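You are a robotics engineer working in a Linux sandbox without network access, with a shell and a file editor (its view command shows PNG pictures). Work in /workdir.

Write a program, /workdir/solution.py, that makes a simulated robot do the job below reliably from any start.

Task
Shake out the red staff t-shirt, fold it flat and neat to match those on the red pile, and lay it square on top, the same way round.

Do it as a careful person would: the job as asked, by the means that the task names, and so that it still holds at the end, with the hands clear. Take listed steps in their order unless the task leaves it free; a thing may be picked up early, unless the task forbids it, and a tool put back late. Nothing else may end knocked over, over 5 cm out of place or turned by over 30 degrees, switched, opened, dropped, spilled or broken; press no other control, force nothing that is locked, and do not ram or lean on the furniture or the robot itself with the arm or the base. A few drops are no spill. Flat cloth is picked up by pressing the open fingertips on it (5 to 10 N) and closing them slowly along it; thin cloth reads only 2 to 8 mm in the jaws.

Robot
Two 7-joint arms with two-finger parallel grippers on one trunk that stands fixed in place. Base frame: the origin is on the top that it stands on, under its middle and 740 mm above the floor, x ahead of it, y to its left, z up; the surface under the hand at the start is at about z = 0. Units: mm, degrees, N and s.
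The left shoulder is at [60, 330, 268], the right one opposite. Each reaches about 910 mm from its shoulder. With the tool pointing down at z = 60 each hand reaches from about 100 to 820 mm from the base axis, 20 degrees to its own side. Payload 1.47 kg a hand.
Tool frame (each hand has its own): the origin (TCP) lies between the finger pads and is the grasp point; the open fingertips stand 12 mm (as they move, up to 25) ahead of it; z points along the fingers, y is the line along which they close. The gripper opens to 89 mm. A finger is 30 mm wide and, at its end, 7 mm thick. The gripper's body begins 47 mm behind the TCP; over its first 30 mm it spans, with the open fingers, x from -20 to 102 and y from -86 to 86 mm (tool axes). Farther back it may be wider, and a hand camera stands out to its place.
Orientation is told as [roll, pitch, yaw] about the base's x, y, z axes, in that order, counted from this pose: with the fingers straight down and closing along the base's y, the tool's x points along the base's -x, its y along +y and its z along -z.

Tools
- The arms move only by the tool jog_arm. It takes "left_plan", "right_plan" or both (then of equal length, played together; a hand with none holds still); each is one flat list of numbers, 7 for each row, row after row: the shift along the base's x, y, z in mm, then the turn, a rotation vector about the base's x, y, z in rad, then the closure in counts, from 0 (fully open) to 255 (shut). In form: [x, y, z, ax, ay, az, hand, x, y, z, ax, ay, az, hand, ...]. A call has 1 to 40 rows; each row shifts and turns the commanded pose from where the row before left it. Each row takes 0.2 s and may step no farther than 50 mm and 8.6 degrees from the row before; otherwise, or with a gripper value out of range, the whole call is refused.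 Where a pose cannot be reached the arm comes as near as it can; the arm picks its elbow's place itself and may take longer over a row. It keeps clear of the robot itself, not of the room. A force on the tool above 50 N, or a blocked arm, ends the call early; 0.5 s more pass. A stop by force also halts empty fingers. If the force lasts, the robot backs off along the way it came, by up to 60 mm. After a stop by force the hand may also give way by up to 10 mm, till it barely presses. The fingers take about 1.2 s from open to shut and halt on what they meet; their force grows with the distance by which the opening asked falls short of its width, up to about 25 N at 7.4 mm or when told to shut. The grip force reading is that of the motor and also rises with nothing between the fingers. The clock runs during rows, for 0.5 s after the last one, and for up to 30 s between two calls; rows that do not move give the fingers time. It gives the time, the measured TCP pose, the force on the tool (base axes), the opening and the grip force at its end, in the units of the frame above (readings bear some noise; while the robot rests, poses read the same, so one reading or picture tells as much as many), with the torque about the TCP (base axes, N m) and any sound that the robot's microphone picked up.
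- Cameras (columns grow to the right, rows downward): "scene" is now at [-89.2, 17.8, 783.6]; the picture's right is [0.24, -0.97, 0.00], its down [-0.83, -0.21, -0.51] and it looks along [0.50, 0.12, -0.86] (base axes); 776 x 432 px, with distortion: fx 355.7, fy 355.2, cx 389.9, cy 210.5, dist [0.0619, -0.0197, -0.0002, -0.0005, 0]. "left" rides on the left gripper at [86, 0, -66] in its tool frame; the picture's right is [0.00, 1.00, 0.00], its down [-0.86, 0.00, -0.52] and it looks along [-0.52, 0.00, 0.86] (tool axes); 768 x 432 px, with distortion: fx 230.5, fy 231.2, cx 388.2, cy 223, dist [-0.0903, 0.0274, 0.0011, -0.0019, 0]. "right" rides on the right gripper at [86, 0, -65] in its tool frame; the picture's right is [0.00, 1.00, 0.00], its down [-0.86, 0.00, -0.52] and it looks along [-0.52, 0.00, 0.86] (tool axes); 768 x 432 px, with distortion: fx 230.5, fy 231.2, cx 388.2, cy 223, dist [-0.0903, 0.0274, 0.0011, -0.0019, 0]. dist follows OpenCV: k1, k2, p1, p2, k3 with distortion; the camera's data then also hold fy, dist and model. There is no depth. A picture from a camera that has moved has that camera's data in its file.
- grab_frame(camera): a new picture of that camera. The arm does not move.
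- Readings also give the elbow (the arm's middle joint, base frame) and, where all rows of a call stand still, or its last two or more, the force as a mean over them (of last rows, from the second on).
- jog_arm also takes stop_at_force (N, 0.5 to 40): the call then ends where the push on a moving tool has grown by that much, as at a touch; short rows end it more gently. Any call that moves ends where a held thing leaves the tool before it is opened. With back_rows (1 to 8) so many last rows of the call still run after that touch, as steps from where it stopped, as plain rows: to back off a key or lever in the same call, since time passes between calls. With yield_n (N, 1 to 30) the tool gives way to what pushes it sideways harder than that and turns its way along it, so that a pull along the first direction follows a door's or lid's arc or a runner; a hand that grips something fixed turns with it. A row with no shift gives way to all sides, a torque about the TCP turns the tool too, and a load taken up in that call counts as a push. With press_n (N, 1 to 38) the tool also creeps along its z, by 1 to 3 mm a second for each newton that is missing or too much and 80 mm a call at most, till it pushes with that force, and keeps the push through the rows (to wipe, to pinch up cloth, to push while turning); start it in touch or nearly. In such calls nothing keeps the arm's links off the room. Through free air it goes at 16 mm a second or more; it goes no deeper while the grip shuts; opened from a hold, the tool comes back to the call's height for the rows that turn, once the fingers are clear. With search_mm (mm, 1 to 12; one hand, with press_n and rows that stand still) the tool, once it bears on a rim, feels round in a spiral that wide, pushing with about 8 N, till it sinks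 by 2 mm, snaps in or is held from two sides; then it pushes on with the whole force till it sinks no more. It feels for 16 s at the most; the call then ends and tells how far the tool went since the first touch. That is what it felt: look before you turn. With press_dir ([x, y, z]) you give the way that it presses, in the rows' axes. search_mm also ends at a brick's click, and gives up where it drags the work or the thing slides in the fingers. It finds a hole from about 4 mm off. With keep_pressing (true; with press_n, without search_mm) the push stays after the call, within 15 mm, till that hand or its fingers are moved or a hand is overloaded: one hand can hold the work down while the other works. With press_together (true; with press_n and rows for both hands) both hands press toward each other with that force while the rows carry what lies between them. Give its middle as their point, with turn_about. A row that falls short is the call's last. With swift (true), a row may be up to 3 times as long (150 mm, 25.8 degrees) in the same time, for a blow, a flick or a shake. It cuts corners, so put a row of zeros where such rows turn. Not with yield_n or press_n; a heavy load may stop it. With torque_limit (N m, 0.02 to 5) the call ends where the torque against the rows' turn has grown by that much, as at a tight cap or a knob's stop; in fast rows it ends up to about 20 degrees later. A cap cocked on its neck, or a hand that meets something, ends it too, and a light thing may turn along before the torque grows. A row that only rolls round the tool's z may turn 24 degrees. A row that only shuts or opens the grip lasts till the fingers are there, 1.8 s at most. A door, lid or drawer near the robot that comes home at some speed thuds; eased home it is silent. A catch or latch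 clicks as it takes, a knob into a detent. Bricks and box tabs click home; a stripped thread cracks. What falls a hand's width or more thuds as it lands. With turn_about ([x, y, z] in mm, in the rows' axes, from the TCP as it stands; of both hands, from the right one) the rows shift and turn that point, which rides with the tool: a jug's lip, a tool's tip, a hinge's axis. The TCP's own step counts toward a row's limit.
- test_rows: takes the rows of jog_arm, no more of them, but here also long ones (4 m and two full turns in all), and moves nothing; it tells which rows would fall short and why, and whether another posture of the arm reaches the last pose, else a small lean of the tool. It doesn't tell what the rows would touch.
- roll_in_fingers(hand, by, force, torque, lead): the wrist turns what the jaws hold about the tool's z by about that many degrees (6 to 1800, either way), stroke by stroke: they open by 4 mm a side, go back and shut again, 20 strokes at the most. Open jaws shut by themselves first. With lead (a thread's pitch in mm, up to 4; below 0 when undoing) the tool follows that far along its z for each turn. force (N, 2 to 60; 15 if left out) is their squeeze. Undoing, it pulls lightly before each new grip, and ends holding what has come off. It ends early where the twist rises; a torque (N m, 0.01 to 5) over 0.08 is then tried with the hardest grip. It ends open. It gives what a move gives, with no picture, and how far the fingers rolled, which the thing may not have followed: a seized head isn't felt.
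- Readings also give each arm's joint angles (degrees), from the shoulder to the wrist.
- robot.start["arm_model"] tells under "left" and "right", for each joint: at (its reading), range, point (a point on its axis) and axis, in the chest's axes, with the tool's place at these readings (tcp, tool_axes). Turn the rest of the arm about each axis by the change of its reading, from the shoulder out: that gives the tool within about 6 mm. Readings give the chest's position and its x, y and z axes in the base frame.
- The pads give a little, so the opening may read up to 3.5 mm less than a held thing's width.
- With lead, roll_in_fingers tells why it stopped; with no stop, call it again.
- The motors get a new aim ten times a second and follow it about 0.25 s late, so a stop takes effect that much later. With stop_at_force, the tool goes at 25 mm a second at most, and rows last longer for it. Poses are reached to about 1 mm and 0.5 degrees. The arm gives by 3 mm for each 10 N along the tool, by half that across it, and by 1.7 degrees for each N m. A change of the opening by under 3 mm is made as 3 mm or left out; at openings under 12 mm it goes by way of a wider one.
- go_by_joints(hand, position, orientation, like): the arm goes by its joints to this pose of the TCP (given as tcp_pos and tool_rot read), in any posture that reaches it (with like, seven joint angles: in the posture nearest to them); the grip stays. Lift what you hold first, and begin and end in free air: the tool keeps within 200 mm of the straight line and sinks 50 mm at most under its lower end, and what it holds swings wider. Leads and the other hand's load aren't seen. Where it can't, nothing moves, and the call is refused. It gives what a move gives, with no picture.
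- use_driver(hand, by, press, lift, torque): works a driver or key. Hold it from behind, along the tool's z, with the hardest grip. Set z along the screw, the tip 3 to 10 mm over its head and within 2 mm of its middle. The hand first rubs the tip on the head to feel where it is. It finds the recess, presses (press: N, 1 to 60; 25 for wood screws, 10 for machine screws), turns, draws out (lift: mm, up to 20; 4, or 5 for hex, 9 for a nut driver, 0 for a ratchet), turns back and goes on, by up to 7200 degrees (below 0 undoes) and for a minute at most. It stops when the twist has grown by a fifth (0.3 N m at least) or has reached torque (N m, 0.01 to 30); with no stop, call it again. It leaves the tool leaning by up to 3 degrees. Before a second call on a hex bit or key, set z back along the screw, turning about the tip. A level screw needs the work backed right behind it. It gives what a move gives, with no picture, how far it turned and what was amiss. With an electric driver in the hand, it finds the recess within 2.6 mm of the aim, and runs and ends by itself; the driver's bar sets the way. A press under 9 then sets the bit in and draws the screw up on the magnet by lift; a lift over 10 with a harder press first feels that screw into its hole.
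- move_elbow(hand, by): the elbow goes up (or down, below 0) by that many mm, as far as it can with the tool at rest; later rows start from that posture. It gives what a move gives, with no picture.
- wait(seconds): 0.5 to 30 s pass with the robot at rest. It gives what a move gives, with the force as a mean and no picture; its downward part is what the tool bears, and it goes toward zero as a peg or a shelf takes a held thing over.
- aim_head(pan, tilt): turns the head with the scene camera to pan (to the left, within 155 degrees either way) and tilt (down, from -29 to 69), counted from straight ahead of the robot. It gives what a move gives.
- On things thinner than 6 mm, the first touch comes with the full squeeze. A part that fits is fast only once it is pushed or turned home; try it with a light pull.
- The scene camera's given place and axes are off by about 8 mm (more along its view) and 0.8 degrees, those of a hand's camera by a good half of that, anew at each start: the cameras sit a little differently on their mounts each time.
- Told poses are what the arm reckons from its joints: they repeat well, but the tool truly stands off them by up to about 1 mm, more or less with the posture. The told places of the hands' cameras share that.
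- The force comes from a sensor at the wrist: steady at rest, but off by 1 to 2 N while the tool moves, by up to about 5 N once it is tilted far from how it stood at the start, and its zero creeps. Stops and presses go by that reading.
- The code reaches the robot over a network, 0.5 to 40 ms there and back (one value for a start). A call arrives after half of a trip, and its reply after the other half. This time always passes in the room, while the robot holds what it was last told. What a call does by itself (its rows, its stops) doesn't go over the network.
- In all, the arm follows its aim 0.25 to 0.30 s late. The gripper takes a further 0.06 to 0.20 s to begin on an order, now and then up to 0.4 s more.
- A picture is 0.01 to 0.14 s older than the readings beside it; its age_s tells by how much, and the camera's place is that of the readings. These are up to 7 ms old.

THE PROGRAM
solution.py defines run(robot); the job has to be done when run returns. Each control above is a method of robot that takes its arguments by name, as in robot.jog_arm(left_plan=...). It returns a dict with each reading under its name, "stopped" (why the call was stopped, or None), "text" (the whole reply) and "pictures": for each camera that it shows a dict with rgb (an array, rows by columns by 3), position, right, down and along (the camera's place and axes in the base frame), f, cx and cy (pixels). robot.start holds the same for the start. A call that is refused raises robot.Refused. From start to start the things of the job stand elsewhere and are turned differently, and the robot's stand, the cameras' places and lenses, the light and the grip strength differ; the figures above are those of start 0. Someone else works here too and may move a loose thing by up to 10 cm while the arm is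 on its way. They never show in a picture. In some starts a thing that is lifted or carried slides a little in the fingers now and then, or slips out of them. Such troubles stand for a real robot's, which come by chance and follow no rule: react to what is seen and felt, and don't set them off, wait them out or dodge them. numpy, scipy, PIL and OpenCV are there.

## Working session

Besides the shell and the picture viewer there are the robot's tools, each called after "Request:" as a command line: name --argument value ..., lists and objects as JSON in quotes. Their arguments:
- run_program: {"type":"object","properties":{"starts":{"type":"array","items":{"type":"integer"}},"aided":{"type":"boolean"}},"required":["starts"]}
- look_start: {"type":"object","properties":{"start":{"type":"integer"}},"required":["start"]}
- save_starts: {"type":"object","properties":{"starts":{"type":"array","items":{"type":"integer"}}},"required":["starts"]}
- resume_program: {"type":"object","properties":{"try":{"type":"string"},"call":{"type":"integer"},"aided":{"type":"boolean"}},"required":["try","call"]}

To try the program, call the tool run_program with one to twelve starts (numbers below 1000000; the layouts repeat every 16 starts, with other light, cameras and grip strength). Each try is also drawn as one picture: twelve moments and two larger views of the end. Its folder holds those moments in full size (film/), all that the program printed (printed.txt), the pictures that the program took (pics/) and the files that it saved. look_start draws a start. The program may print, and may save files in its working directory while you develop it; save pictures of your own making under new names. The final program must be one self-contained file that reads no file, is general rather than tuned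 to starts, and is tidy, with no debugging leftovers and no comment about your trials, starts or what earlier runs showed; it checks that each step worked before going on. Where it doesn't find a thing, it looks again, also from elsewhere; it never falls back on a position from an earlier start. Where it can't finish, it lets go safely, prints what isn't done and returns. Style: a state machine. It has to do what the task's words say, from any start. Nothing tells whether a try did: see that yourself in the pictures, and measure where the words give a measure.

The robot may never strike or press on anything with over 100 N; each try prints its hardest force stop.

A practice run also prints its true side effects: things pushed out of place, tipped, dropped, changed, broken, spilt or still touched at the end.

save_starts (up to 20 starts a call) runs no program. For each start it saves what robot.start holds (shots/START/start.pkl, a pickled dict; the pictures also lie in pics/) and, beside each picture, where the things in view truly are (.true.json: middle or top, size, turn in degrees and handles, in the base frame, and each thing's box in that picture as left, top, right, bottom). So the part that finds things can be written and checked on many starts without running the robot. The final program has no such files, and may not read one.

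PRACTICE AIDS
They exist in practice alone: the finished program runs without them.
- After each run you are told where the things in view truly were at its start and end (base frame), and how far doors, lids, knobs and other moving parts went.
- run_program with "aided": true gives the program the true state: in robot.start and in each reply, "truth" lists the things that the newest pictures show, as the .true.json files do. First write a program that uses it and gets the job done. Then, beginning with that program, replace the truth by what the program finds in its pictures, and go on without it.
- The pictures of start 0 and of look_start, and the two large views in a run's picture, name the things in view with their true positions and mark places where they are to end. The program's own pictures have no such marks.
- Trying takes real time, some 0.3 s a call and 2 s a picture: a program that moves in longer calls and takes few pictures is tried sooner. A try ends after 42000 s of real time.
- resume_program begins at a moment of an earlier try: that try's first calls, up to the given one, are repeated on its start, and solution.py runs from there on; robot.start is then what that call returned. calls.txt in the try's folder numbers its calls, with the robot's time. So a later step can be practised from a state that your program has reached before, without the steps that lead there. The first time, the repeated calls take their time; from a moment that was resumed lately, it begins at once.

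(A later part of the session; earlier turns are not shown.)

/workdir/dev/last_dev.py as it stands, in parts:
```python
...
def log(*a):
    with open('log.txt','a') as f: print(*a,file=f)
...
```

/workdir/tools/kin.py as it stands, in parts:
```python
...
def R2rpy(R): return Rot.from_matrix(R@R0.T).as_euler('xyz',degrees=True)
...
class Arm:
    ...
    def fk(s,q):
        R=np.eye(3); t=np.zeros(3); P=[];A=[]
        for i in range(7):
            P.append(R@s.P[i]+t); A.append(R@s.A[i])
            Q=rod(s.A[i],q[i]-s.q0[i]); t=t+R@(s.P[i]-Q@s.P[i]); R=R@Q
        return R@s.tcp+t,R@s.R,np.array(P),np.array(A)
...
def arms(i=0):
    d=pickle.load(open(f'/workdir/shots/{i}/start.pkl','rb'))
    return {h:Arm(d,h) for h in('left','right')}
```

```bash
cd /workdir && cat dev/build.py dev/e1.py tools/sm.sh tools/pk.py tools/sheet.py dev/t4.py dev/t6.py; cat tools/kin.py; ls; ls tries 2>/dev/null | tail -20
```

```text
"""build.py dev [python for VAR] -> self-contained solution.py with logging;  build.py final -> tidy solution.py"""
import sys,ast,re
src=''.join(open(f'/workdir/dev/{p}.py').read() for p in ('base','see','arms','job'))
open('/workdir/dev/core.py','w').write(src)
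if sys.argv[1]=='final':
    drop=set()
    for n in ast.walk(ast.parse(src)):
        if isinstance(n,ast.Expr) and isinstance(n.value,ast.Call) and getattr(n.value.func,'id','')=='note': drop|=set(range(n.lineno,n.end_lineno+1))
    src=''.join(l for i,l in enumerate(src.splitlines(True),1) if i not in drop)
    src=src.replace('def note(*a): pass\nVAR = {}\n\n\n','')
    src=re.sub(r'VAR\.get\("\w+", ([^()]*)\)',r'\1',src)
    assert 'VAR' not in src and 'note(' not in src
else:
    spy=open('/workdir/dev/exp.py').read(); spy=spy[spy.index('class Spy'):spy.index('def drive')]
    src=src[:src.index('def run(robot):')]+'''import os,re
def log(*a):
    with open('log.txt','a') as f: print(*a,file=f)
note=log
'''+spy+'''def run(robot):
    n=int(re.search(r'start(\\d+)',os.getcwd()).group(1))
    job=setup(n); log('var',VAR)
    job(Spy(robot)).run()
'''+(open(sys.argv[2]).read() if len(sys.argv)>2 else 'def setup(n): return Job\n')
open('/workdir/solution.py','w').write(src); compile(src,'s','exec')
class E(Job):
    def hem_test(s):
        a=s.arms
        def cfg(yaw,tilt,pull,flick=False):
            s.both(lambda h,k:Pose(vec(330,k*max(178,abs(a.pos(h)[1])-14),760),tool(k*yaw,tilt)))
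            if pull is None: return
            span=s.stretch(500,pull,10); up={h:a.pos(h) for h in HANDS}
            d=vec(110,0,0) if flick else -110*UP
            s.both(lambda h,k:[Pose(up[h]+d),Pose(),Pose(up[h]),Pose()]*2,step=150,swift=True)
            if flick: s.both(lambda h,k:Pose(),rows=8)
            a.look_ahead(*CURTAIN_GAZE); log('cfg',yaw,tilt,pull,flick,round(span))
        for c in ((70,55,2.2),(70,55,4.5),(40,55,3.5),(100,55,3.5),(55,75,3.5),(55,55,3.5,True)): cfg(*c)
        cfg(VAR['yaw'],55,None)
    def inspect(s):
        try: Job.inspect(s)
        except Setback as e: log('setback',e)
        log('== pat'); a=s.arms; P=s.pile
        def profile():
            a.move({'left':[Pose(P.at(-80,330,150),tool(36,50,-44),150),Pose(P.at(-80,300,30))]}); a.look('left')
        profile()
        for al,ac in ((-150,-110),(-50,-110),(60,-110),(-150,0),(-150,105)):
            p=P.at(al,ac,0); R=reaching('right',p+100*UP,-90)
            a.move({'right':[Pose(p+110*UP,R,SHUT),Pose(p+60*UP)]}); a.touch(['right'],5)
            z=a.pos('right')[2]-25-P.centre[2]
            a.move({'right':Pose(p+110*UP)}); a.look('right'); log('pat',al,ac,round(z))
        a.look('left')
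        a.move({'left':Pose(P.at(-150,400,250)),'right':camera_over(P.at(0,110,360),wrap(P.azimuth+90))}); a.move({'right':Pose(grip=OPEN)}); a.look('right')
def setup(n):
    VAR.update(most=0,strict=False,yaw=[70,45][n%2],hem=3.5); return E
#!/bin/bash
# summary of a run's notes
for d in $(ls -d runs/$1_start* | sort -t t -k3 -n); do echo "${d#*start}: $(grep -E "^(${2:-var|open|spread logo|edge|half|sheet logo|curtain|hang|   !!|setback})" $d/log.txt | sed 's/np.float64//g; s/array//g; s/  */ /g; s/(([^)]*), .depth., /d/; s/hang \[[^]]*\]/hang/' | cut -c1-110| tr '\n' ';')"; done
"""true corners of finished packets in pile axes"""
import sys; sys.path[:0]=['/workdir/tools','/workdir/dev']
from sheet import *
for d in dirs(sys.argv[1],'all'):
    L=open(d+'/log.txt').read()
    if '== inspect' not in L: continue
    m=re.search(r'pic right own (.*) neck (.*) top (.*) corners (\[\[.*?\]\])(.*)',L[L.rindex('== inspect'):])
    if not m: continue
    P=Pile(vec(*PC[layout(d)],39),226.,372,286,None); f=lambda p:'(%4d %4d %2d)'%(*P.place_of(np.array(p,float)),p[2])
    print(d.split('start')[1],'top',m.group(3),'neck',f(eval(m.group(2))),'C',*map(f,eval(m.group(4))),'own',*map(f,eval(m.group(1))),m.group(5))
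import sys,glob,re; sys.path[:0]=['/workdir/tools','/workdir/dev']
from pv import *
LAY={**{k:'A' for k in (0,4,5,6,7,8,11,14,15)},1:'B',12:'B',2:'C',3:'D',9:'D',13:'D',10:'E'}
# usage: sheet.py out cols z scale reach run starts|all picks   pick = state:cam:index
def pics(d):
    """state -> list of (camera, file)"""
    files=sorted(glob.glob(d+'/pics/*.png')); files=[f for f in files if not f.split('/')[-1].startswith('000')]
    out=[]; st=None; k=0
    for l in open(d+'/log.txt'):
        if l.startswith('=='): st=l.split()[1]
        if l.startswith('  pic'):
            out.append((st,l.split()[1],files[k],l)); k+=1
    return out
def pick(d,p):
    st,cam,i=p.split(':'); f=[x[2] for x in pics(d) if x[0]==st and x[1]==cam]
    try: return f[int(i)]
    except IndexError: return None
def dirs(run,starts):
    ds=sorted(glob.glob(f'runs/{run}_start*'),key=lambda d:int(d.split('start')[1]))
    return [d for d in ds if starts=='all' or d.split('start')[1] in starts.split(',')]
def layout(d): return LAY[int(d.split('start')[1])%16]
if __name__=='__main__':
    out,cols,z,sc,reach,run,starts=sys.argv[1:8]; ims=[]
    for d in dirs(run,starts):
        for p in sys.argv[8:]:
            f=pick(d,p)
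            if not f: continue
            if z=='raw':
                im=cv2.imread(f); r=list(map(int,reach.split(','))); im=cv2.resize(im[r[1]:r[3],r[0]:r[2]],None,fx=float(sc),fy=float(sc),interpolation=cv2.INTER_AREA)
                cv2.putText(im,d.split('start')[1]+'/'+f.split('/')[-1][:-4],(4,14),0,0.5,(0,255,255),1); ims.append(im)
            else: ims.append(pv(f,float(z),PC[layout(d)],float(sc),tuple(map(int,reach.split(',')))))
    sheet(ims,int(cols),out)
import sys; sys.path[:0]=['/workdir/tools','/workdir/dev']
from sheet import *
ims=[]
st,camn,idx=sys.argv[1].split(':')
for run in sys.argv[2:]:
  for d in dirs(run,'all'):
    L=open(d+'/log.txt').read().split('== '+st)
    if len(L)<2: continue
    L=L[1]
    m=re.search(r'pic '+camn+r'( own (.*) neck (.*) top.*)?\ntip \[(.*?)\] (\S+)',L)
    if not m: continue
    tip=np.array(m.group(4).split(),float); mid=tip+45*level(-48 if camn=='left' else -20)
    v=View(load(pick(d,sys.argv[1])),mid,level(0),level(-90),(100,100),1/1.6)
    g=v.rgb-4; g=g*(200/np.percentile(g[...,0][v.red],95)) if v.red.any() else g
    im=np.clip(g,0,255).astype(np.uint8)[::-1,:,::-1].copy()
    px=lambda p:(int((100-(p-mid)[1])*1.6),int((100-(p-mid)[0])*1.6))
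    cv2.drawMarker(im,px(tip+22*level(float(m.group(5)))),(0,255,0),0,10)
    if m.group(2):
        for k,c in enumerate(eval(m.group(2))): cv2.drawMarker(im,px(np.array(c,float)),[(255,0,0),(255,255,0),(0,0,0),(0,0,0)][k],1,8)
    cv2.putText(im,d[5:].replace('_start','/'),(4,14),0,0.5,(255,0,0),1); ims.append(im)
sheet(ims,6,'viz/a.png')
import sys; sys.path[:0]=['/workdir/tools','/workdir/dev']
from sheet import *
for run in sys.argv[1:]:
  for d in dirs(run,'all'):
    L=open(d+'/log.txt').read()
    if 'spread logo' not in L: continue
    S=L[L.index('== shake_out'):L.index('== spread')]
    o=re.findall(r'pic scene own (.*) neck (.*) top',S)[-1]; own=np.array(eval(o[0])); neck=np.array(eval(o[1]))
    j=re.findall(r'L(\[.*?\])\[.*?w([\d.]+) R(\[.*?\])\[.*?w([\d.]+)',S)[-1]; l,r=np.array(eval(j[0])),np.array(eval(j[2]))
    hem=sorted(own[:2],key=lambda p:-p[1]); sl=sorted(own[2:],key=lambda p:-p[1])
    print(d[5:],'span',l[1]-r[1],'A',hem[0]-l,j[1],'B',hem[1]-r,j[3],'sl',sl[0],sl[1],'neck',neck,re.search(r'spread logo.*',L).group(0)[12:])
import numpy as np, pickle
from scipy.spatial.transform import Rotation as Rot
from scipy.optimize import least_squares
R0=np.diag([-1.,1,-1])
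def rpy2R(r): return Rot.from_euler('xyz',r,degrees=True).as_matrix()@R0
def R2rpy(R): return Rot.from_matrix(R@R0.T).as_euler('xyz',degrees=True)
def frame(z,x=None,y=None):
    z=np.array(z,float); z/=np.linalg.norm(z)
    if x is not None:
        x=np.array(x,float); x=x-z*(x@z); x/=np.linalg.norm(x); y=np.cross(z,x)
    else:
        y=np.array(y,float); y=y-z*(y@z); y/=np.linalg.norm(y); x=np.cross(y,z)
    return np.stack([x,y,z],1)
def rod(a,t):
    K=np.array([[0,-a[2],a[1]],[a[2],0,-a[0]],[-a[1],a[0],0]])
    return np.eye(3)+np.sin(t)*K+(1-np.cos(t))*K@K
class Arm:
    def __init__(s,start,h):
        m=start['arm_model'][h]; c=np.array(start['chest position'])
        s.q0=np.radians(m['at']); s.lim=np.radians(m['range']); s.P=np.array(m['point'])+c
        s.A=np.array(m['axis']); s.A/=np.linalg.norm(s.A,axis=1,keepdims=True)
        s.tcp=np.array(m['tcp'])+c; s.R=np.array(m['tool_axes']).T
    def fk(s,q):
        R=np.eye(3); t=np.zeros(3); P=[];A=[]
        for i in range(7):
            P.append(R@s.P[i]+t); A.append(R@s.A[i])
            Q=rod(s.A[i],q[i]-s.q0[i]); t=t+R@(s.P[i]-Q@s.P[i]); R=R@Q
        return R@s.tcp+t,R@s.R,np.array(P),np.array(A)
    def step(s,q,p,R,it=30):
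        q=q.copy()
        for _ in range(it):
            t,Q,P,A=s.fk(q)
            e=np.r_[(p-t)/300,Rot.from_matrix(R@Q.T).as_rotvec()]
            if np.linalg.norm(e)<1e-3: break
            J=np.vstack([np.cross(A,t-P).T/300,A.T])
            n=np.linalg.norm(e)
            if n>0.3: e*=0.3/n
            free=np.ones(7)
            for _ in range(3):
                Jf=J*free
                d=Jf.T@np.linalg.solve(Jf@Jf.T+2e-3*np.eye(6),e)
                bad=((q+d<s.lim[:,0])|(q+d>s.lim[:,1]))&(free>0)
                if not bad.any(): break
                free[bad]=0
            q=np.clip(q+d,s.lim[:,0],s.lim[:,1])
        t,Q,P,A=s.fk(q)
        return q,np.linalg.norm(p-t),np.degrees(Rot.from_matrix(R@Q.T).magnitude())
    def track(s,q,p,R):
        t,Q,_,_=s.fk(q); p=np.array(p,float); rv=Rot.from_matrix(R@Q.T).as_rotvec()
        n=int(max(np.linalg.norm(p-t)/40,np.linalg.norm(rv)/0.14))+1; worst=(0,0)
        for i in range(1,n+1):
            q,a,b=s.step(q,t+(p-t)*i/n,Rot.from_rotvec(rv*i/n).as_matrix()@Q)
            worst=(max(worst[0],a),max(worst[1],b))
        return q,worst
def arms(i=0):
    d=pickle.load(open(f'/workdir/shots/{i}/start.pkl','rb'))
    return {h:Arm(d,h) for h in('left','right')}
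dev
dev_v1
dev_v2
dev_v3
pics
runs
shots
solution.py
start0
tools
viz
```

```bash
cd /workdir && ls runs | tail -30; cat dev/exp.py; cut -c1-200 runs/028_start161/log.txt | head -150
```

```text
024_start54
024_start6
025_start160
025_start161
025_start162
025_start163
025_start166
025_start167
025_start169
025_start170
025_start172
025_start173
025_start174
025_start175
026_start172
027_start163
027_start166
027_start172
028_start160
028_start161
028_start162
028_start163
028_start166
028_start167
028_start169
028_start170
028_start172
028_start173
028_start174
028_start175
"""dev wrapper: logging, truth"""
import sys,time
sys.path[:0]=['/workdir/tools']
import numpy as np
from lib0 import log,which,aim,lean
class Spy:
    def __init__(s,r): s.r=r; s.start=r.start; s.Refused=r.Refused; s.T=None; s.t=0; s.npic=3
    def __getattr__(s,n):
        f=getattr(s.r,n)
        def g(**k):
            d=f(**k)
            if n=='grab_frame':
                t=d.get('truth') or []
                t=t.get('things',t) if isinstance(t,dict) else t
                t=[x for x in t if x['name'].startswith('red')]
                if t: s.T=t=t[0]; log('  pic',k['camera'],'own',np.array(t['own_corners']).astype(int).tolist(),'neck',np.array(t['neck']).astype(int).tolist(),'top',t['top_z'],'corners',np.array(t['corners']).astype(int).tolist())
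                else: log('  pic',k['camera'])
            elif n!='test_rows':
                s.t=d['time']; I=lambda x:[int(round(v)) for v in x]
                log(f"{n[:3]} t={d['time']}",*[f"{h[0].upper()}{I(d[h+'_tcp_pos'])}{I(d[h+'_tool_rot'])} F{d[h+'_force']} w{d[h+'_width']}" for h in('left','right')],d['stopped'] or '')
                log('    q',*[I(d[h+'_joint angles']) for h in('left','right')])
                for l in d['text'].splitlines():
                    if 'short' in l or 'reach' in l: log('   !!',l[:300])
            return d
        return g
def drive(job,state,most=30):
    for _ in range(most):
        if state is None: break
        log('==',state.__name__)
        try: state=state()
        except Exception as e:
            import traceback; log(traceback.format_exc()); print('END in',state.__name__,repr(e)); break
var {'most': 0, 'strict': False, 'yaw': 45, 'hem': 3.5}
== survey
jog t=2.0 L[280, 330, 380][0, 0, 0] F[0.0, 0.0, 0.2] w88.7 R[330, -420, 380][0, 0, 0] F[0.1, 0.3, 0.2] w88.7 
    q [56, -59, -25, 129, -22, 107, -144] [51, -54, -36, 121, -30, 105, -161]
go_ t=3.0 L[280, 330, 380][0, 0, 0] F[0.0, -0.2, 0.0] w88.7 R[330, -420, 380][0, 0, 0] F[0.1, -0.1, 0.1] w88.7 
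    q [42, -54, -20, 129, -17, 103, -154] [51, -54, -36, 121, -30, 105, -161]
aim t=4.2 L[280, 330, 380][0, 0, 0] F[0.1, -0.2, -0.1] w88.7 R[330, -420, 380][0, 0, 0] F[0.1, 0.0, 0.1] w88.7 
    q [42, -54, -20, 129, -17, 103, -154] [51, -54, -36, 121, -30, 105, -161]
  pic scene own [[473, -62, 2], [463, -27, 1], [530, -2, 30], [519, -12, 4]] neck [406, 93, 79] top 141.0 corners [[311, 37, 70], [429, -103, 15], [556, 49, 5], [482, 153, 9]]
jog t=6.3 L[280, 330, 380][0, 0, 0] F[0.0, 0.2, 0.0] w88.7 R[546, -222, 309][0, 0, -44] F[0.0, -0.1, 0.4] w88.7 
    q [42, -54, -20, 129, -17, 103, -154] [62, 6, -52, 99, 5, 77, -128]
  pic right own [[473, -62, 2], [463, -27, 1], [530, -2, 30], [519, -12, 4]] neck [406, 93, 79] top 141.0 corners [[311, 37, 70], [429, -103, 15], [556, 49, 5], [482, 153, 9]]
jog t=9.1 L[280, 330, 380][0, 0, 0] F[0.1, -0.2, 0.2] w88.7 R[594, -207, 270][0, 0, -133] F[-0.1, 0.1, 0.0] w88.7 
    q [42, -54, -20, 129, -17, 103, -154] [63, 25, -62, 92, 22, 77, -48]
  pic right own [[473, -62, 2], [463, -27, 1], [530, -2, 30], [519, -12, 4]] neck [406, 93, 79] top 141.0 corners [[311, 37, 70], [429, -103, 15], [556, 49, 5], [482, 153, 9]]
jog t=11.8 L[280, 330, 380][0, 0, 0] F[0.1, 0.0, 0.0] w88.7 R[586, -177, 270][0, 0, 137] F[0.4, -0.3, -0.2] w88.7 
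    q [42, -54, -20, 129, -17, 103, -154] [74, 37, -79, 91, 36, 83, 36]
  pic right own [[473, -62, 2], [463, -27, 1], [530, -2, 30], [519, -12, 4]] neck [406, 93, 79] top 141.0 corners [[311, 37, 70], [429, -103, 15], [556, 49, 5], [482, 153, 9]]
jog t=15.8 L[280, 330, 380][0, 0, 0] F[0.0, -0.1, -0.2] w88.7 R[604, -209, 190][0, 0, -88] F[-0.1, 0.1, 0.1] w88.7 
    q [42, -54, -20, 129, -17, 103, -154] [55, 27, -50, 99, 22, 66, -94]
  pic right own [[473, -62, 2], [463, -27, 1], [530, -2, 30], [519, -12, 4]] neck [406, 93, 79] top 141.0 corners [[311, 37, 70], [429, -103, 15], [556, 49, 5], [482, 153, 9]]
jog t=17.2 L[280, 330, 380][0, 0, 0] F[0.2, -0.1, 0.1] w88.7 R[562, -238, 86][0, 0, -88] F[0.2, 0.0, 0.0] w0.0 
    q [42, -54, -20, 129, -17, 103, -154] [55, 27, -48, 117, 27, 48, -100]
jog t=18.6 L[280, 330, 380][0, 0, 0] F[-0.1, -0.1, -0.1] w88.7 R[562, -238, 79][0, 0, -88] F[-0.1, -0.3, 0.1] w0.0 
    q [42, -54, -20, 129, -17, 103, -154] [54, 28, -47, 117, 28, 47, -101]
jog t=19.9 L[280, 330, 380][0, 0, 0] F[0.0, -0.1, 0.1] w88.7 R[562, -238, 73][0, 0, -88] F[-0.1, -0.1, 0.0] w0.0 
    q [42, -54, -20, 129, -17, 103, -154] [54, 28, -46, 117, 28, 46, -101]
jog t=21.3 L[280, 330, 380][0, 0, 0] F[-0.1, -0.1, -0.1] w88.7 R[562, -238, 66][0, 0, -88] F[0.3, 0.1, 0.0] w0.0 
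    q [42, -54, -20, 129, -17, 103, -154] [53, 29, -46, 117, 29, 45, -102]
jog t=22.6 L[280, 330, 380][0, 0, 0] F[-0.1, 0.0, 0.0] w88.7 R[563, -238, 62][0, 0, -88] F[-0.5, -0.1, 2.5] w0.0 
    q [42, -54, -20, 129, -17, 103, -154] [53, 30, -45, 117, 30, 45, -102]
jog t=26.4 L[280, 330, 380][0, 0, 0] F[-0.4, -0.1, 0.0] w88.7 R[329, -420, 379][0, 0, 0] F[0.1, 0.1, 0.1] w88.3 
    q [42, -54, -20, 129, -17, 103, -154] [58, -59, -37, 121, -33, 108, -155]
pile Pile(centre=array([ 577.47570801, -224.52031708,   36.5       ]), azimuth=np.float64(226.06633949279785), length=np.float64(347.7356719970703), width=np.float64(276.0392608642578), logo=array([ 6
  pic scene own [[473, -62, 2], [463, -27, 1], [530, -2, 30], [519, -12, 4]] neck [406, 93, 79] top 141.0 corners [[311, 37, 70], [429, -103, 15], [556, 49, 5], [482, 153, 9]]
follow (array([-0.,  0.,  0.]), 0.1, 1, 0)
== grab
  pic scene own [[473, -62, 2], [463, -27, 1], [530, -2, 30], [519, -12, 4]] neck [406, 93, 79] top 141.0 corners [[311, 37, 70], [429, -103, 15], [556, 49, 5], [482, 153, 9]]
jog t=29.2 L[280, 330, 380][0, 0, 0] F[-0.2, 0.2, -0.1] w88.7 R[420, 22, 298][0, 5, 0] F[0.1, -0.1, 0.4] w88.7 
    q [42, -54, -20, 129, -17, 103, -154] [80, 10, -41, 95, 10, 82, -143]
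  pic right own [[473, -62, 2], [463, -27, 1], [530, -2, 30], [519, -12, 4]] neck [406, 93, 79] top 141.0 corners [[311, 37, 70], [429, -103, 15], [556, 49, 5], [482, 153, 9]]
heap [425.  41.  55.] [382.  80.  55.] 19
jog t=34.4 L[280, 330, 380][0, 0, 0] F[-0.3, 0.0, 0.3] w88.7 R[381, 80, 97][0, 0, 19] F[0.2, -0.1, 0.2] w7.1 
    q [42, -54, -20, 129, -17, 103, -154] [84, 23, -35, 115, 17, 48, -159]
== first_corner
jog t=41.2 L[259, 400, 149][-50, -8, 3] F[-0.1, -0.1, 0.1] w60.8 R[289, 40, 798][66, 32, -58] F[1.1, 1.8, -1.9] w6.8 
    q [25, -100, -84, 154, -40, 92, -175] [103, -23, -18, 76, -46, 66, -24]
  pic left own [[285, 12, 309], [339, 116, 247], [368, 41, 424], [296, 35, 551]] neck [325, 40, 740] top 807.0 corners [[189, 123, 317], [274, -3, 657], [389, 24, 468], [413, 171, 445]]
hang [359.  55. 257.] 545
jog t=45.4 L[280, 350, 249][0, 0, 90] F[0.0, -0.1, 0.1] w60.8 R[472, -190, 333][8, 6, -79] F[0.0, 0.4, -0.9] w6.5 
    q [23, -58, -20, 154, -17, 83, -76] [101, -47, -59, 116, -40, 82, -49]
  pic scene own [[229, 21, 9], [259, 153, 3], [417, -103, 1], [414, -227, 71]] neck [484, -232, 264] top 333.0 corners [[163, 29, 12], [484, -279, 197], [523, -186, 254], [276, 161, 12]]
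trailing [241. 133.   5.] -59
jog t=47.4 L[230, 144, 125][0, 0, 132] F[0.0, 0.2, -0.1] w60.8 R[472, -190, 334][8, 6, -80] F[0.0, 0.7, -0.5] w6.5 
    q [32, -38, 17, 167, 14, 51, -11] [101, -46, -59, 116, -39, 82, -50]
  pic left own [[229, 21, 10], [259, 153, 3], [417, -103, 1], [414, -230, 72]] neck [484, -233, 265] top 334.0 corners [[163, 29, 12], [486, -279, 198], [524, -186, 256], [276, 161, 12]]
tip [232. 148.   5.] -54
jog t=48.6 L[244, 130, 27][0, 0, 126] F[-0.2, 0.0, 0.6] w61.1 R[472, -190, 333][8, 6, -80] F[-0.1, 0.5, -0.9] w6.5 
    q [29, -11, 21, 169, 11, 22, -14] [101, -46, -59, 116, -39, 82, -50]
jog t=50.0 L[244, 129, 25][0, 0, 126] F[-1.7, 1.7, 7.2] w61.7 R[472, -190, 333][8, 6, -79] F[0.0, 0.4, -0.9] w6.5 
    q [29, -10, 21, 169, 11, 21, -14] [101, -46, -59, 116, -39, 82, -50]
jog t=55.7 L[246, 129, 30][0, 0, 126] F[-0.4, 0.3, 5.5] w4.0 R[472, -190, 333][8, 6, -80] F[0.0, 0.4, -1.2] w6.5 
    q [29, -11, 21, 169, 11, 22, -14] [101, -46, -59, 116, -39, 82, -50]
jog t=58.3 L[299, 101, 247][0, 0, 126] F[0.2, -0.2, -0.3] w3.7 R[398, -219, 478][0, 0, 0] F[0.1, 0.2, -1.3] w6.5 
    q [27, -29, 14, 140, 7, 68, -17] [118, -48, -47, 88, -39, 122, -121]
== second_corner
jog t=60.6 L[440, 223, 616][-21, 6, 89] F[0.1, -0.5, -0.5] w3.7 R[438, -220, 668][10, -33, -3] F[0.6, 0.9, -1.2] w6.5 
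    q [27, -12, -8, 69, -3, 102, -72] [118, -36, -35, 66, -58, 114, -134]
jog t=61.4 L[440, 233, 616][-21, 6, 89] F[-0.2, -0.5, -0.6] w3.7 R[438, -230, 669][10, -33, -3] F[0.6, 1.2, -1.2] w6.5 
    q [26, -13, -8, 70, -3, 101, -73] [117, -37, -34, 66, -59, 114, -135]
jog t=62.2 L[440, 243, 615][-21, 6, 89] F[0.0, -0.5, -0.4] w3.7 R[438, -240, 670][10, -33, -3] F[0.8, 1.0, -0.6] w6.5 
    q [26, -14, -9, 71, -3, 101, -74] [116, -37, -33, 66, -59, 114, -136]
jog t=62.9 L[440, 253, 613][-21, 6, 89] F[0.0, -0.6, -0.5] w3.7 R[438, -250, 671][10, -33, -3] F[0.5, 1.0, -1.1] w6.5 
    q [25, -14, -10, 72, -2, 101, -76] [115, -38, -33, 66, -59, 115, -137]
jog t=63.7 L[440, 263, 613][-21, 6, 89] F[0.1, -0.9, -0.5] w3.7 R[438, -260, 672][10, -33, -3] F[0.6, 1.3, -1.0] w6.5 
    q [25, -15, -11, 72, -2, 101, -77] [114, -38, -32, 65, -59, 115, -138]
jog t=64.5 L[440, 272, 612][-21, 6, 89] F[0.1, -1.1, -0.5] w3.7 R[438, -270, 673][10, -33, -3] F[0.6, 1.6, -1.3] w6.5 
    q [25, -16, -12, 73, -2, 101, -78] [113, -39, -32, 65, -59, 115, -139]
jog t=65.2 L[440, 282, 611][-21, 6, 89] F[-0.1, -1.7, 0.0] w3.7 R[438, -279, 675][10, -33, -3] F[0.7, 2.7, -1.2] w6.5 
    q [24, -16, -13, 73, -2, 101, -79] [112, -39, -32, 64, -59, 116, -140]
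aim t=66.5 L[440, 282, 611][-21, 6, 89] F[-0.2, -2.0, -0.4] w3.7 R[439, -279, 675][10, -33, -3] F[0.6, 2.5, -1.4] w6.5 
    q [24, -16, -13, 73, -2, 101, -79] [112, -39, -32, 64, -59, 116, -140]
  pic scene own [[435, 52, 265], [463, 275, 555], [500, -144, 280], [485, -330, 428]] neck [501, -276, 628] top 684.0 corners [[447, 306, 591], [436, -319, 424], [538, -295, 557], [458, 299, 566]]
curtain 555 (array([425.,  37., 290.]), 'depth', 323)
jog t=70.8 L[518, 245, 135][0, 0, 90] F[-0.2, -1.6, -0.6] w3.7 R[517, -308, 185][0, 0, 0] F[-0.3, 1.3, -0.7] w6.5 
    q [22, 7, -12, 126, 1, 48, -80] [114, -87, -67, 117, -76, 109, -127]
aim t=72.1 L[518, 245, 135][0, 0, 90] F[-0.3, -1.5, -0.5] w3.7 R[518, -308, 185][0, 0, 0] F[-0.2, 1.5, -0.6] w6.5 
    q [22, 6, -12, 126, 1, 48, -80] [114, -87, -67, 117, -77, 109, -127]
  pic scene own [[235, 34, 6], [520, 247, 74], [242, -157, 1], [405, -408, 28]] neck [529, -312, 117] top 184.0 corners [[224, 28, 3], [396, -402, 31], [572, -323, 125], [522, 269, 103]]
trailing [233.  11.   5.] -14
jog t=76.9 L[518, 246, 135][0, 0, 90] F[-0.1, -0.4, -0.2] w3.7 R[536, -225, 264][0, 0, -100] F[0.1, 0.0, 0.0] w67.9 
    q [22, 6, -12, 126, 1, 48, -80] [127, -71, -67, 103, -66, 107, -23]
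jog t=80.0 L[519, 246, 135][0, 0, 90] F[-0.2, -0.3, -0.7] w3.7 R[217, 17, 122][0, 0, 155] F[0.0, 0.1, 0.2] w61.1 
    q [22, 6, -12, 126, 1, 48, -80] [149, -45, -79, 140, -51, 62, 129]
  pic right own [[234, 34, 6], [529, 250, 78], [249, -156, 1], [472, -409, 14]] neck [573, -267, 63] top 125.0 corners [[223, 27, 3], [444, -410, 11], [616, -287, 58], [526, 269, 91]]
tip [227.  29.   5.] -12
jog t=81.2 L[519, 246, 135][0, 0, 90] F[-0.2, -0.3, -0.5] w3.7 R[247, 24, 24][0, 0, 168] F[0.5, -0.3, 2.6] w61.1 
    q [22, 6, -12, 126, 1, 48, -80] [163, -49, -103, 138, -66, 53, 119]
jog t=82.6 L[518, 246, 135][0, 0, 90] F[-0.1, -0.5, -0.6] w3.7 R[247, 25, 24][0, 0, 168] F[0.0, 0.4, 5.1] w61.7 
    q [22, 6, -12, 126, 1, 48, -80] [163, -49, -103, 138, -67, 53, 120]
jog t=88.4 L[518, 246, 135][0, 0, 90] F[-0.1, -0.3, -0.6] w3.7 R[247, 26, 28][0, 0, 168] F[-0.1, 0.8, 5.1] w3.7 
    q [22, 6, -12, 126, 1, 48, -80] [162, -49, -102, 138, -66, 53, 119]
== shake_out
jog t=92.5 L[329, 179, 758][-53, -16, 78] F[-0.1, -0.7, -0.9] w3.1 R[329, -179, 759][53, -16, -78] F[1.1, 1.7, -1.1] w3.7 
    q [25, -28, 15, 72, -26, 91, -80] [128, -29, -15, 68, -87, 126, -60]
jog t=93.3 L[329, 179, 758][-53, -16, 79] F[0.2, -0.6, -1.0] w3.1 R[330, -179, 758][54, -16, -78] F[1.2, 1.6, -1.2] w3.7 
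    q [25, -29, 15, 72, -26, 90, -80] [128, -29, -15, 68, -87, 126, -60]
jog t=94.1 L[329, 184, 758][-53, -16, 78] F[0.1, -0.9, -0.7] w3.1 R[330, -184, 758][54, -16, -78] F[1.2, 2.0, -1.3] w3.7 
    q [25, -29, 14, 72, -26, 90, -80] [128, -30, -14, 69, -88, 126, -60]
jog t=94.8 L[329, 189, 758][-53, -16, 78] F[0.0, -1.4, -0.8] w3.1 R[330, -189, 758][54, -16, -78] F[1.0, 2.3, -1.1] w3.7 
    q [26, -30, 13, 73, -26, 90, -81] [127, -30, -14, 69, -88, 126, -60]
jog t=95.6 L[330, 193, 757][-53, -16, 78] F[-0.3, -2.2, -1.0] w3.1 R[330, -194, 758][54, -16, -78] F[1.1, 3.2, -1.2] w3.7 
    q [26, -30, 13, 74, -25, 90, -81] [127, -31, -13, 69, -88, 126, -61]
jog t=98.1 L[330, 193, 757][-53, -16, 78] F[0.0, -2.0, -0.9] w3.1 R[329, -194, 758][53, -16, -78] F[0.6, 3.0, -1.0] w3.7 
    q [26, -30, 13, 73, -25, 90, -81] [127, -31, -13, 69, -88, 127, -61]
aim t=99.3 L[329, 193, 758][-53, -16, 78] F[0.0, -2.1, -1.1] w3.1 R[330, -194, 758][54, -16, -78] F[0.9, 2.9, -1.2] w3.7 
    q [26, -30, 13, 74, -25, 90, -81] [127, -31, -13, 70, -88, 127, -61]
  pic scene own [[338, -207, 758], [383, 200, 729], [375, 129, 208], [352, -204, 198]] neck [356, 30, 107] top 758.0 corners [[350, 217, 754], [346, -217, 754], [414, -234, 194], [427, 185, 214]]
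cfg 70 55 2.2 False 386
jog t=100.1 L[329, 180, 758][-53, -16, 79] F[-0.1, -0.4, -0.9] w3.1 R[330, -181, 758][53, -16, -78] F[0.9, 1.3, -1.2] w3.7 
    q [25, -29, 15, 72, -26, 90, -80] [128, -29, -15, 68, -87, 126, -60]
jog t=100.9 L[329, 184, 758][-53, -16, 78] F[-0.1, -0.8, -0.7] w3.1 R[330, -185, 758][54, -16, -78] F[1.0, 1.7, -1.2] w3.7 
    q [25, -29, 14, 72, -26, 90, -80] [127, -30, -14, 69, -87, 126, -60]
jog t=101.7 L[329, 189, 758][-53, -16, 78] F[0.0, -1.3, -0.8] w3.1 R[330, -190, 759][54, -16, -78] F[0.9, 2.2, -1.1] w3.7 
    q [25, -30, 13, 73, -25, 90, -81] [127, -30, -13, 69, -87, 126, -61]
jog t=102.4 L[330, 194, 758][-53, -16, 78] F[-0.1, -2.0, -0.9] w3.1 R[330, -194, 758][54, -16, -78] F[0.8, 3.0, -1.0] w3.7 
    q [26, -30, 13, 74, -25, 90, -81] [126, -31, -13, 69, -87, 126, -61]
jog t=103.2 L[330, 199, 758][-53, -16, 78] F[0.1, -3.0, -0.7] w3.1 R[330, -200, 758][54, -16, -78] F[0.8, 3.8, -1.1] w3.7 
    q [26, -31, 12, 74, -25, 90, -82] [126, -32, -12, 70, -87, 126, -61]
jog t=104.0 L[329, 204, 758][-53, -16, 78] F[0.3, -3.4, -0.9] w3.1 R[330, -204, 758][54, -16, -78] F[0.9, 4.5, -1.0] w3.7 
    q [26, -31, 11, 74, -25, 90, -82] [125, -32, -12, 70, -88, 127, -61]
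jog t=104.7 L[328, 209, 758][-53, -16, 78] F[0.0, -3.6, -0.7] w3.1 R[329, -210, 758][54, -16, -78] F[1.1, 4.6, -1.1] w3.7 
    q [26, -32, 11, 75, -24, 89, -83] [127, -33, -11, 71, -89, 128, -62]
jog t=105.5 L[329, 213, 758][-53, -16, 78] F[-0.1, -4.4, -0.9] w3.1 R[330, -214, 759][54, -16, -78] F[1.2, 5.6, -1.4] w3.7 
    q [26, -32, 10, 75, -24, 89, -83] [126, -33, -11, 71, -89, 128, -62]
jog t=108.0 L[329, 213, 757][-53, -16, 78] F[-0.1, -4.4, -1.1] w3.1 R[329, -214, 758][53, -16, -78] F[0.9, 5.4, -1.0] w3.7 
    q [26, -32, 10, 75, -24, 89, -84] [127, -33, -11, 71, -90, 128, -62]
  pic scene own [[337, -227, 758], [375, 217, 726], [384, 137, 216], [347, -215, 200]] neck [358, 36, 115] top 758.0 corners [[348, 228, 751], [346, -237, 754], [408, -237, 194], [426, 201, 221]]
cfg 70 55 4.5 False 428
jog t=109.5 L[329, 201, 758][-42, -39, 56] F[0.0, -2.6, -0.6] w3.7 R[330, -200, 758][43, -38, -56] F[1.0, 3.9, -1.0] w3.7 
    q [32, -30, 10, 74, -29, 91, -110] [128, -32, -12, 70, -89, 128, -91]
jog t=110.3 L[329, 204, 758][-42, -39, 56] F[0.0, -3.7, -1.0] w3.7 R[330, -205, 758][43, -38, -56] F[1.2, 4.7, -1.1] w4.0 
    q [32, -31, 10, 74, -29, 91, -110] [127, -32, -12, 70, -89, 128, -91]
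jog t=112.8 L[330, 204, 758][-43, -39, 56] F[0.1, -4.1, -1.1] w3.7 R[329, -205, 758][43, -39, -56] F[1.0, 5.0, -0.7] w3.1 
    q [32, -31, 9, 74, -28, 90, -110] [128, -32, -12, 70, -89, 128, -91]
  pic scene own [[341, -214, 764], [373, 208, 727], [375, 142, 206], [350, -216, 193]] neck [352, 34, 106] top 764.0 corners [[343, 208, 753], [362, -239, 203], [410, -239, 188], [420, 203, 212]]
cfg 40 55 3.5 False 410
jog t=115.0 L[329, 192, 758][-54, 8, 96] F[-0.1, -0.3, -1.1] w3.1 R[330, -192, 758][55, 8, -96] F[0.8, 1.4, -0.9] w3.1 
    q [18, -31, 15, 73, -20, 89, -54] [127, -31, -13, 69, -88, 127, -30]
jog t=115.8 L[329, 196, 758][-54, 8, 96] F[0.2, -0.4, -0.9] w3.1 R[329, -197, 759][55, 8, -96] F[0.9, 1.4, -1.3] w3.1 
```

```bash
cd /workdir && cat > dev/t7.py <<'E'
import sys,re; sys.path[:0]=['/workdir/tools']
from kin import *
A=arms(0)
np.set_printoptions(precision=2,suppress=True)
if len(sys.argv)<2:
    for h in A: print(h,np.degrees(A[h].q0)); print(A[h].P); print(A[h].A)
else:
    last=None
    for l in open(sys.argv[1]+'/log.txt'):
        if l.startswith('=='): print(l.strip())
        if l.startswith('    q'):
            q=[np.radians(eval(x)) for x in re.findall(r'\[.*?\]',l)]
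            h=sys.argv[2]; q=q[h=='right']
            if last is not None and np.abs(q-last).max()<0.15: continue
            last=q
            t,R,P,_=A[h].fk(q)
            print(np.degrees(q).round().astype(int),'tcp',t.round().astype(int),R2rpy(R).round().astype(int),'elbow',P[3].round().astype(int),'wrist',P[5].round().astype(int),prev.split(' w')[-1][4:60].strip())
        prev=l
E
python dev/t7.py; python dev/t7.py runs/028_start161 right
```

```text
left [  67.37  -38.99  -27.8   124.59  -17.04   91.   -135.21]
[[ 60.1 330.1 268.1]
 [ 60.1 330.1 268.1]
 [-10.8 500.3 495.9]
 [ 25.7 476.4 525.1]
 [283.8 252.1 604.9]
 [283.8 252.1 604.9]
 [337.7 198.6 507.9]]
[[ 0.    0.   -1.  ]
 [ 0.92  0.38  0.  ]
 [ 0.24 -0.58 -0.78]
 [ 0.68  0.67 -0.29]
 [-0.71  0.7  -0.02]
 [ 0.7   0.71 -0.  ]
 [ 0.   -0.    1.  ]]
right [  57.26  -21.31  -19.03  116.61   -6.84   83.63 -139.67]
[[  60.1 -329.9  268.1]
 [  60.1 -329.9  268.1]
 [   2.5 -419.5  541.1]
 [  41.9 -389.9  559.1]
 [ 314.4 -171.7  597.9]
 [ 314.4 -171.7  597.9]
 [ 372.5 -122.6  501. ]]
[[ 0.    0.    1.  ]
 [-0.84  0.54  0.  ]
 [-0.2  -0.31  0.93]
 [-0.63  0.77  0.12]
 [ 0.76  0.64 -0.11]
 [-0.65  0.76  0.  ]
 [ 0.    0.   -1.  ]]
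== survey
[  51  -54  -36  121  -30  105 -161] tcp [ 331 -422  382] [0 0 0] elbow [ -49 -514  475] wrist [ 259 -445  628] 
[  62    6  -52   99    5   77 -128] tcp [ 548 -219  310] [  0   0 -43] elbow [ 126 -294  556] wrist [ 472 -232  556] 
[ 63  25 -62  92  22  77 -48] tcp [ 593 -208  267] [   0   -1 -134] elbow [ 168 -221  523] wrist [ 518 -204  514] 
[ 74  37 -79  91  36  83  36] tcp [ 585 -181  266] [  1   0 136] elbow [ 160 -167  496] wrist [ 511 -168  514] 
[ 55  27 -50  99  22  66 -94] tcp [ 598 -205  184] [ -1   0 -88] elbow [ 187 -219  514] wrist [ 528 -200  432] 
[  55   27  -48  117   27   48 -100] tcp [ 560 -241   85] [  0   0 -89] elbow [ 186 -218  513] wrist [ 487 -229  333] 
[  58  -59  -37  121  -33  108 -155] tcp [ 330 -418  381] [ 0 -1  0] elbow [ -35 -541  455] wrist [ 258 -451  627] 
== grab
[  80   10  -41   95   10   82 -143] tcp [417  21 299] [0 6 0] elbow [ 110 -247  550] wrist [381 -24 551] 
[  84   23  -35  115   17   48 -159] tcp [384  72  95] [-1  1 18] elbow [ 106 -180  521] wrist [326  28 343] 
== first_corner
[103 -23 -18  76 -46  66 -24] tcp [289  44 793] [ 66  32 -59] elbow [  91 -393  557] wrist [ 138 -164  819] 
[101 -47 -59 116 -40  82 -49] tcp [ 474 -193  332] [  9   6 -80] elbow [ 142 -514  488] wrist [ 395 -282  562] 
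[ 118  -48  -47   88  -39  122 -121] tcp [ 399 -222  476] [0 1 0] elbow [ 185 -483  491] wrist [ 363 -288  723] 
== second_corner
[ 118  -36  -35   66  -58  114 -134] tcp [ 436 -217  665] [ 10 -32  -2] elbow [ 151 -437  530] wrist [ 264 -306  836] 
[ 114  -87  -67  117  -76  109 -127] tcp [ 514 -302  185] [0 0 1] elbow [ 223 -577  304] wrist [ 471 -364  432] 
[127 -71 -67 103 -66 107 -23] tcp [ 535 -224  265] [   0   -1 -100] elbow [ 261 -517  383] wrist [ 492 -285  512] 
[149 -45 -79 140 -51  62 129] tcp [219  21 124] [ -1  -1 155] elbow [ 258 -389  482] wrist [238 -57 370] 
[ 163  -49 -103  138  -66   53  119] tcp [244  23  23] [  0  -1 169] elbow [ 294 -348  451] wrist [270 -48 270] 
== shake_out
[128 -29 -15  68 -87 126 -60] tcp [ 329 -179  757] [ 53 -16 -78] elbow [ 131 -399  549] wrist [ 100 -237  859] 
[128 -32 -12  70 -89 128 -91] tcp [ 327 -200  757] [ 43 -39 -55] elbow [ 138 -411  544] wrist [  97 -260  858] 
[127 -31 -13  69 -88 127 -30] tcp [ 330 -196  758] [ 54   9 -96] elbow [ 134 -408  546] wrist [ 100 -254  859] 
[123 -46  -7  98 -99 118 -70] tcp [ 326 -203  759] [ 72 -34 -80] elbow [ 161 -473  509] wrist [  76 -265  779] 
[127 -31 -13  69 -88 127 -76] tcp [ 330 -196  758] [ 49 -28 -68] elbow [ 134 -408  546] wrist [ 100 -254  859] 
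[126 -31 -13  69 -87 126 -86] tcp [ 331 -195  758] [ 45 -35 -60] elbow [ 133 -410  546] wrist [ 101 -255  859] 
== spread
[ 161  -52  -50   76  -93   76 -107] tcp [512  64 689] [ 55 -45 -22] elbow [ 272 -360  475] wrist [ 351 -133  731] 
[ 158 -100  -86   73 -132   48 -119] tcp [819 -45 101] [ 22 -47  -8] elbow [ 348 -390  221] wrist [ 624 -173  211] locked (forearm on something outside); the commanded pos
[ 159  -91  -78   73 -123   57 -124] tcp [823 -47 230] [ 23 -48  -9] elbow [ 352 -387  274] wrist [ 623 -171  334] 
== fold_in_half
[141 -77 -58  97 -71 119 -70] tcp [ 516 -166  303] [  0   0 -43] elbow [ 305 -471  361] wrist [ 486 -236  549] 
[140 -94 -80  87 -95 100 -89] tcp [ 661 -235   62] [  0   0 -45] elbow [ 318 -479  257] wrist [ 608 -287  309] 
[ 137  -59  -55   64  -76  126 -101] tcp [ 586 -324  456] [  5  -5 -44] elbow [ 262 -459  445] wrist [ 493 -368  693] 
[ 157  -93  -79   66 -102   90  -95] tcp [ 751 -165   74] [  8  -5 -44] elbow [ 350 -397  263] wrist [ 654 -226  305] 
[ 171  -82  -77   43  -98   96 -102] tcp [ 774 -151  170] [  8  -6 -45] elbow [ 353 -325  321] wrist [ 671 -200  402] 
== fold_sides
[147 -79 -57 101 -70 120 -59] tcp [ 474 -114  294] [ -1   0 -44] elbow [ 321 -447  352] wrist [ 459 -186  542] 
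[127 -85 -89 146 -86  86  48] tcp [ 332 -108   32] [  -1    0 -135] elbow [ 278 -531  295] wrist [ 337 -186  278] 
[159 -35 -62  72 -49  98  32] tcp [378  66 558] [  -3   26 -135] elbow [ 215 -340  522] wrist [298 -86 751] 
[131 -41 -40  65 -50 135  13] tcp [ 386 -224  581] [   4    7 -135] elbow [ 192 -430  516] wrist [ 314 -298  817] 
[123 -78 -82 150 -98 105  46] tcp [ 409 -207   74] [  30    1 -134] elbow [ 259 -541  336] wrist [ 316 -195  315] 
[131 -75 -70 148 -84 112  51] tcp [ 370 -173  136] [  31    0 -133] elbow [ 280 -508  361] wrist [ 283 -157  378] 
== inspect
[141 -64 -57 125 -71 121  44] tcp [ 395 -133  283] [  30    0 -134] elbow [ 283 -454  422] wrist [ 301 -118  523] 
[144 -78 -54  85 -78 126 -78] tcp [ 562 -213  327] [  0   1 -45] elbow [ 312 -460  359] wrist [ 523 -279  574] 
[150 -78 -65  77 -82 117   6] tcp [ 620 -181  266] [  -1    0 -134] elbow [ 328 -430  351] wrist [ 577 -242  513] 
[ 118  -94  -20  113  -50  153 -108] tcp [ 325 -421  378] [ 0 -1  1] elbow [ 215 -583  297] wrist [ 301 -492  625] 
[  49  -53  -36  122  -29  104 -161] tcp [ 330 -422  375] [ 0  1 -1] elbow [ -53 -507  478] wrist [ 260 -444  623] 
== pat
[  39   58  -47   69   46   58 -100] tcp [ 762 -190  101] [ 12   2 -90] elbow [ 292 -191  393] wrist [ 637 -187  328] 
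[  39   52  -50   80   41   67 -106] tcp [ 693 -269   95] [  0   0 -90] elbow [ 281 -203  422] wrist [ 620 -248  342] 
[  45   39  -55  105   38   57 -116] tcp [ 612 -345   92] [  0   0 -90] elbow [ 237 -213  477] wrist [ 545 -312  340] 
[ 47  54 -46  72  39  69 -90] tcp [ 683 -116  101] [  0   1 -90] elbow [ 264 -167  411] wrist [ 606 -118  347] 
[ 61  47 -46  86  36  63 -83] tcp [608 -44  92] [  0   0 -90] elbow [ 209 -139  441] wrist [534 -52 339] 
[  61   10  -52   92    9   81 -129] tcp [ 559 -201  333] [  1   0 -43] elbow [ 136 -278  551] wrist [ 481 -217  579] 
```

```bash
cd /workdir && ls runs/028_start161; sed -n 18,24p runs/028_start161/calls.txt | cut -c1-400; cat tools/pv.py | head -30
```

```text
calls.txt
film
film.png
log.txt
pics
printed.txt
solution.py
18 26.4 s jog_arm
19 26.6 s grab_frame
20 26.6 s grab_frame
21 29.2 s jog_arm
22 29.2 s grab_frame
23 34.4 s jog_arm
24 41.2 s jog_arm
import sys,glob,cv2,numpy as np
sys.path[:0]=['/workdir/tools','/workdir/dev']
from geo import load
from x import *
# usage: pv.py out cols z layout|x,y,az scale reachS,reachT[,offT] files...   view in pile axes (collar down), pile outline drawn
def pv(g,z,pc,sc=1.5,reach=(250,230,0)):
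    c=load(g); P=Pile(vec(pc[0],pc[1],z),pc[2] if len(pc)>2 else 226.,372,286,None); o=reach[2] if len(reach)>2 else 0
    v=View(c,P.at(0,o),level(P.azimuth),-level(P.azimuth-90),reach[:2],1/sc)
    im=np.clip((v.rgb-4)*1.25,0,255).astype(np.uint8)[:,:,::-1].copy()
    px=lambda s,t:(int((reach[1]-t+o)*sc),int((reach[0]+s)*sc))
    ov=im.copy(); cv2.polylines(ov,[np.array([px(-186,143),px(-186,-143),px(153,-143),px(186,-70),px(186,70),px(153,143)])],True,(0,255,0),1)
    for s in range(-200,201,100):
        for t in range(-200,501,100): cv2.drawMarker(ov,px(s,t),(0,255,255),0,8)
    im=cv2.addWeighted(im,.4,ov,.6,0); p=g.split('/')
    cv2.putText(im,p[1].split('start')[-1]+'/'+p[-1][:-4],(4,14),0,0.5,(0,255,255),1); return im
def sheet(ims,cols,out):
    H,W=ims[0].shape[:2]; rows=(len(ims)+cols-1)//cols; M=np.zeros((rows*H,cols*W,3),np.uint8)
    for k,i in enumerate(ims): M[k//cols*H:k//cols*H+H,k%cols*W:k%cols*W+W]=i
    cv2.imwrite(out,M,[1,90]); print(M.shape)
if __name__=='__main__':
    out,cols,z,lay,sc,reach=sys.argv[1:7]
    pc=PC[lay] if lay in PC else list(map(float,lay.split(',')))
    sheet([pv(g,float(z),pc,float(sc),tuple(map(int,reach.split(',')))) for a in sys.argv[7:] for g in sorted(glob.glob(a))],int(cols),out)
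```

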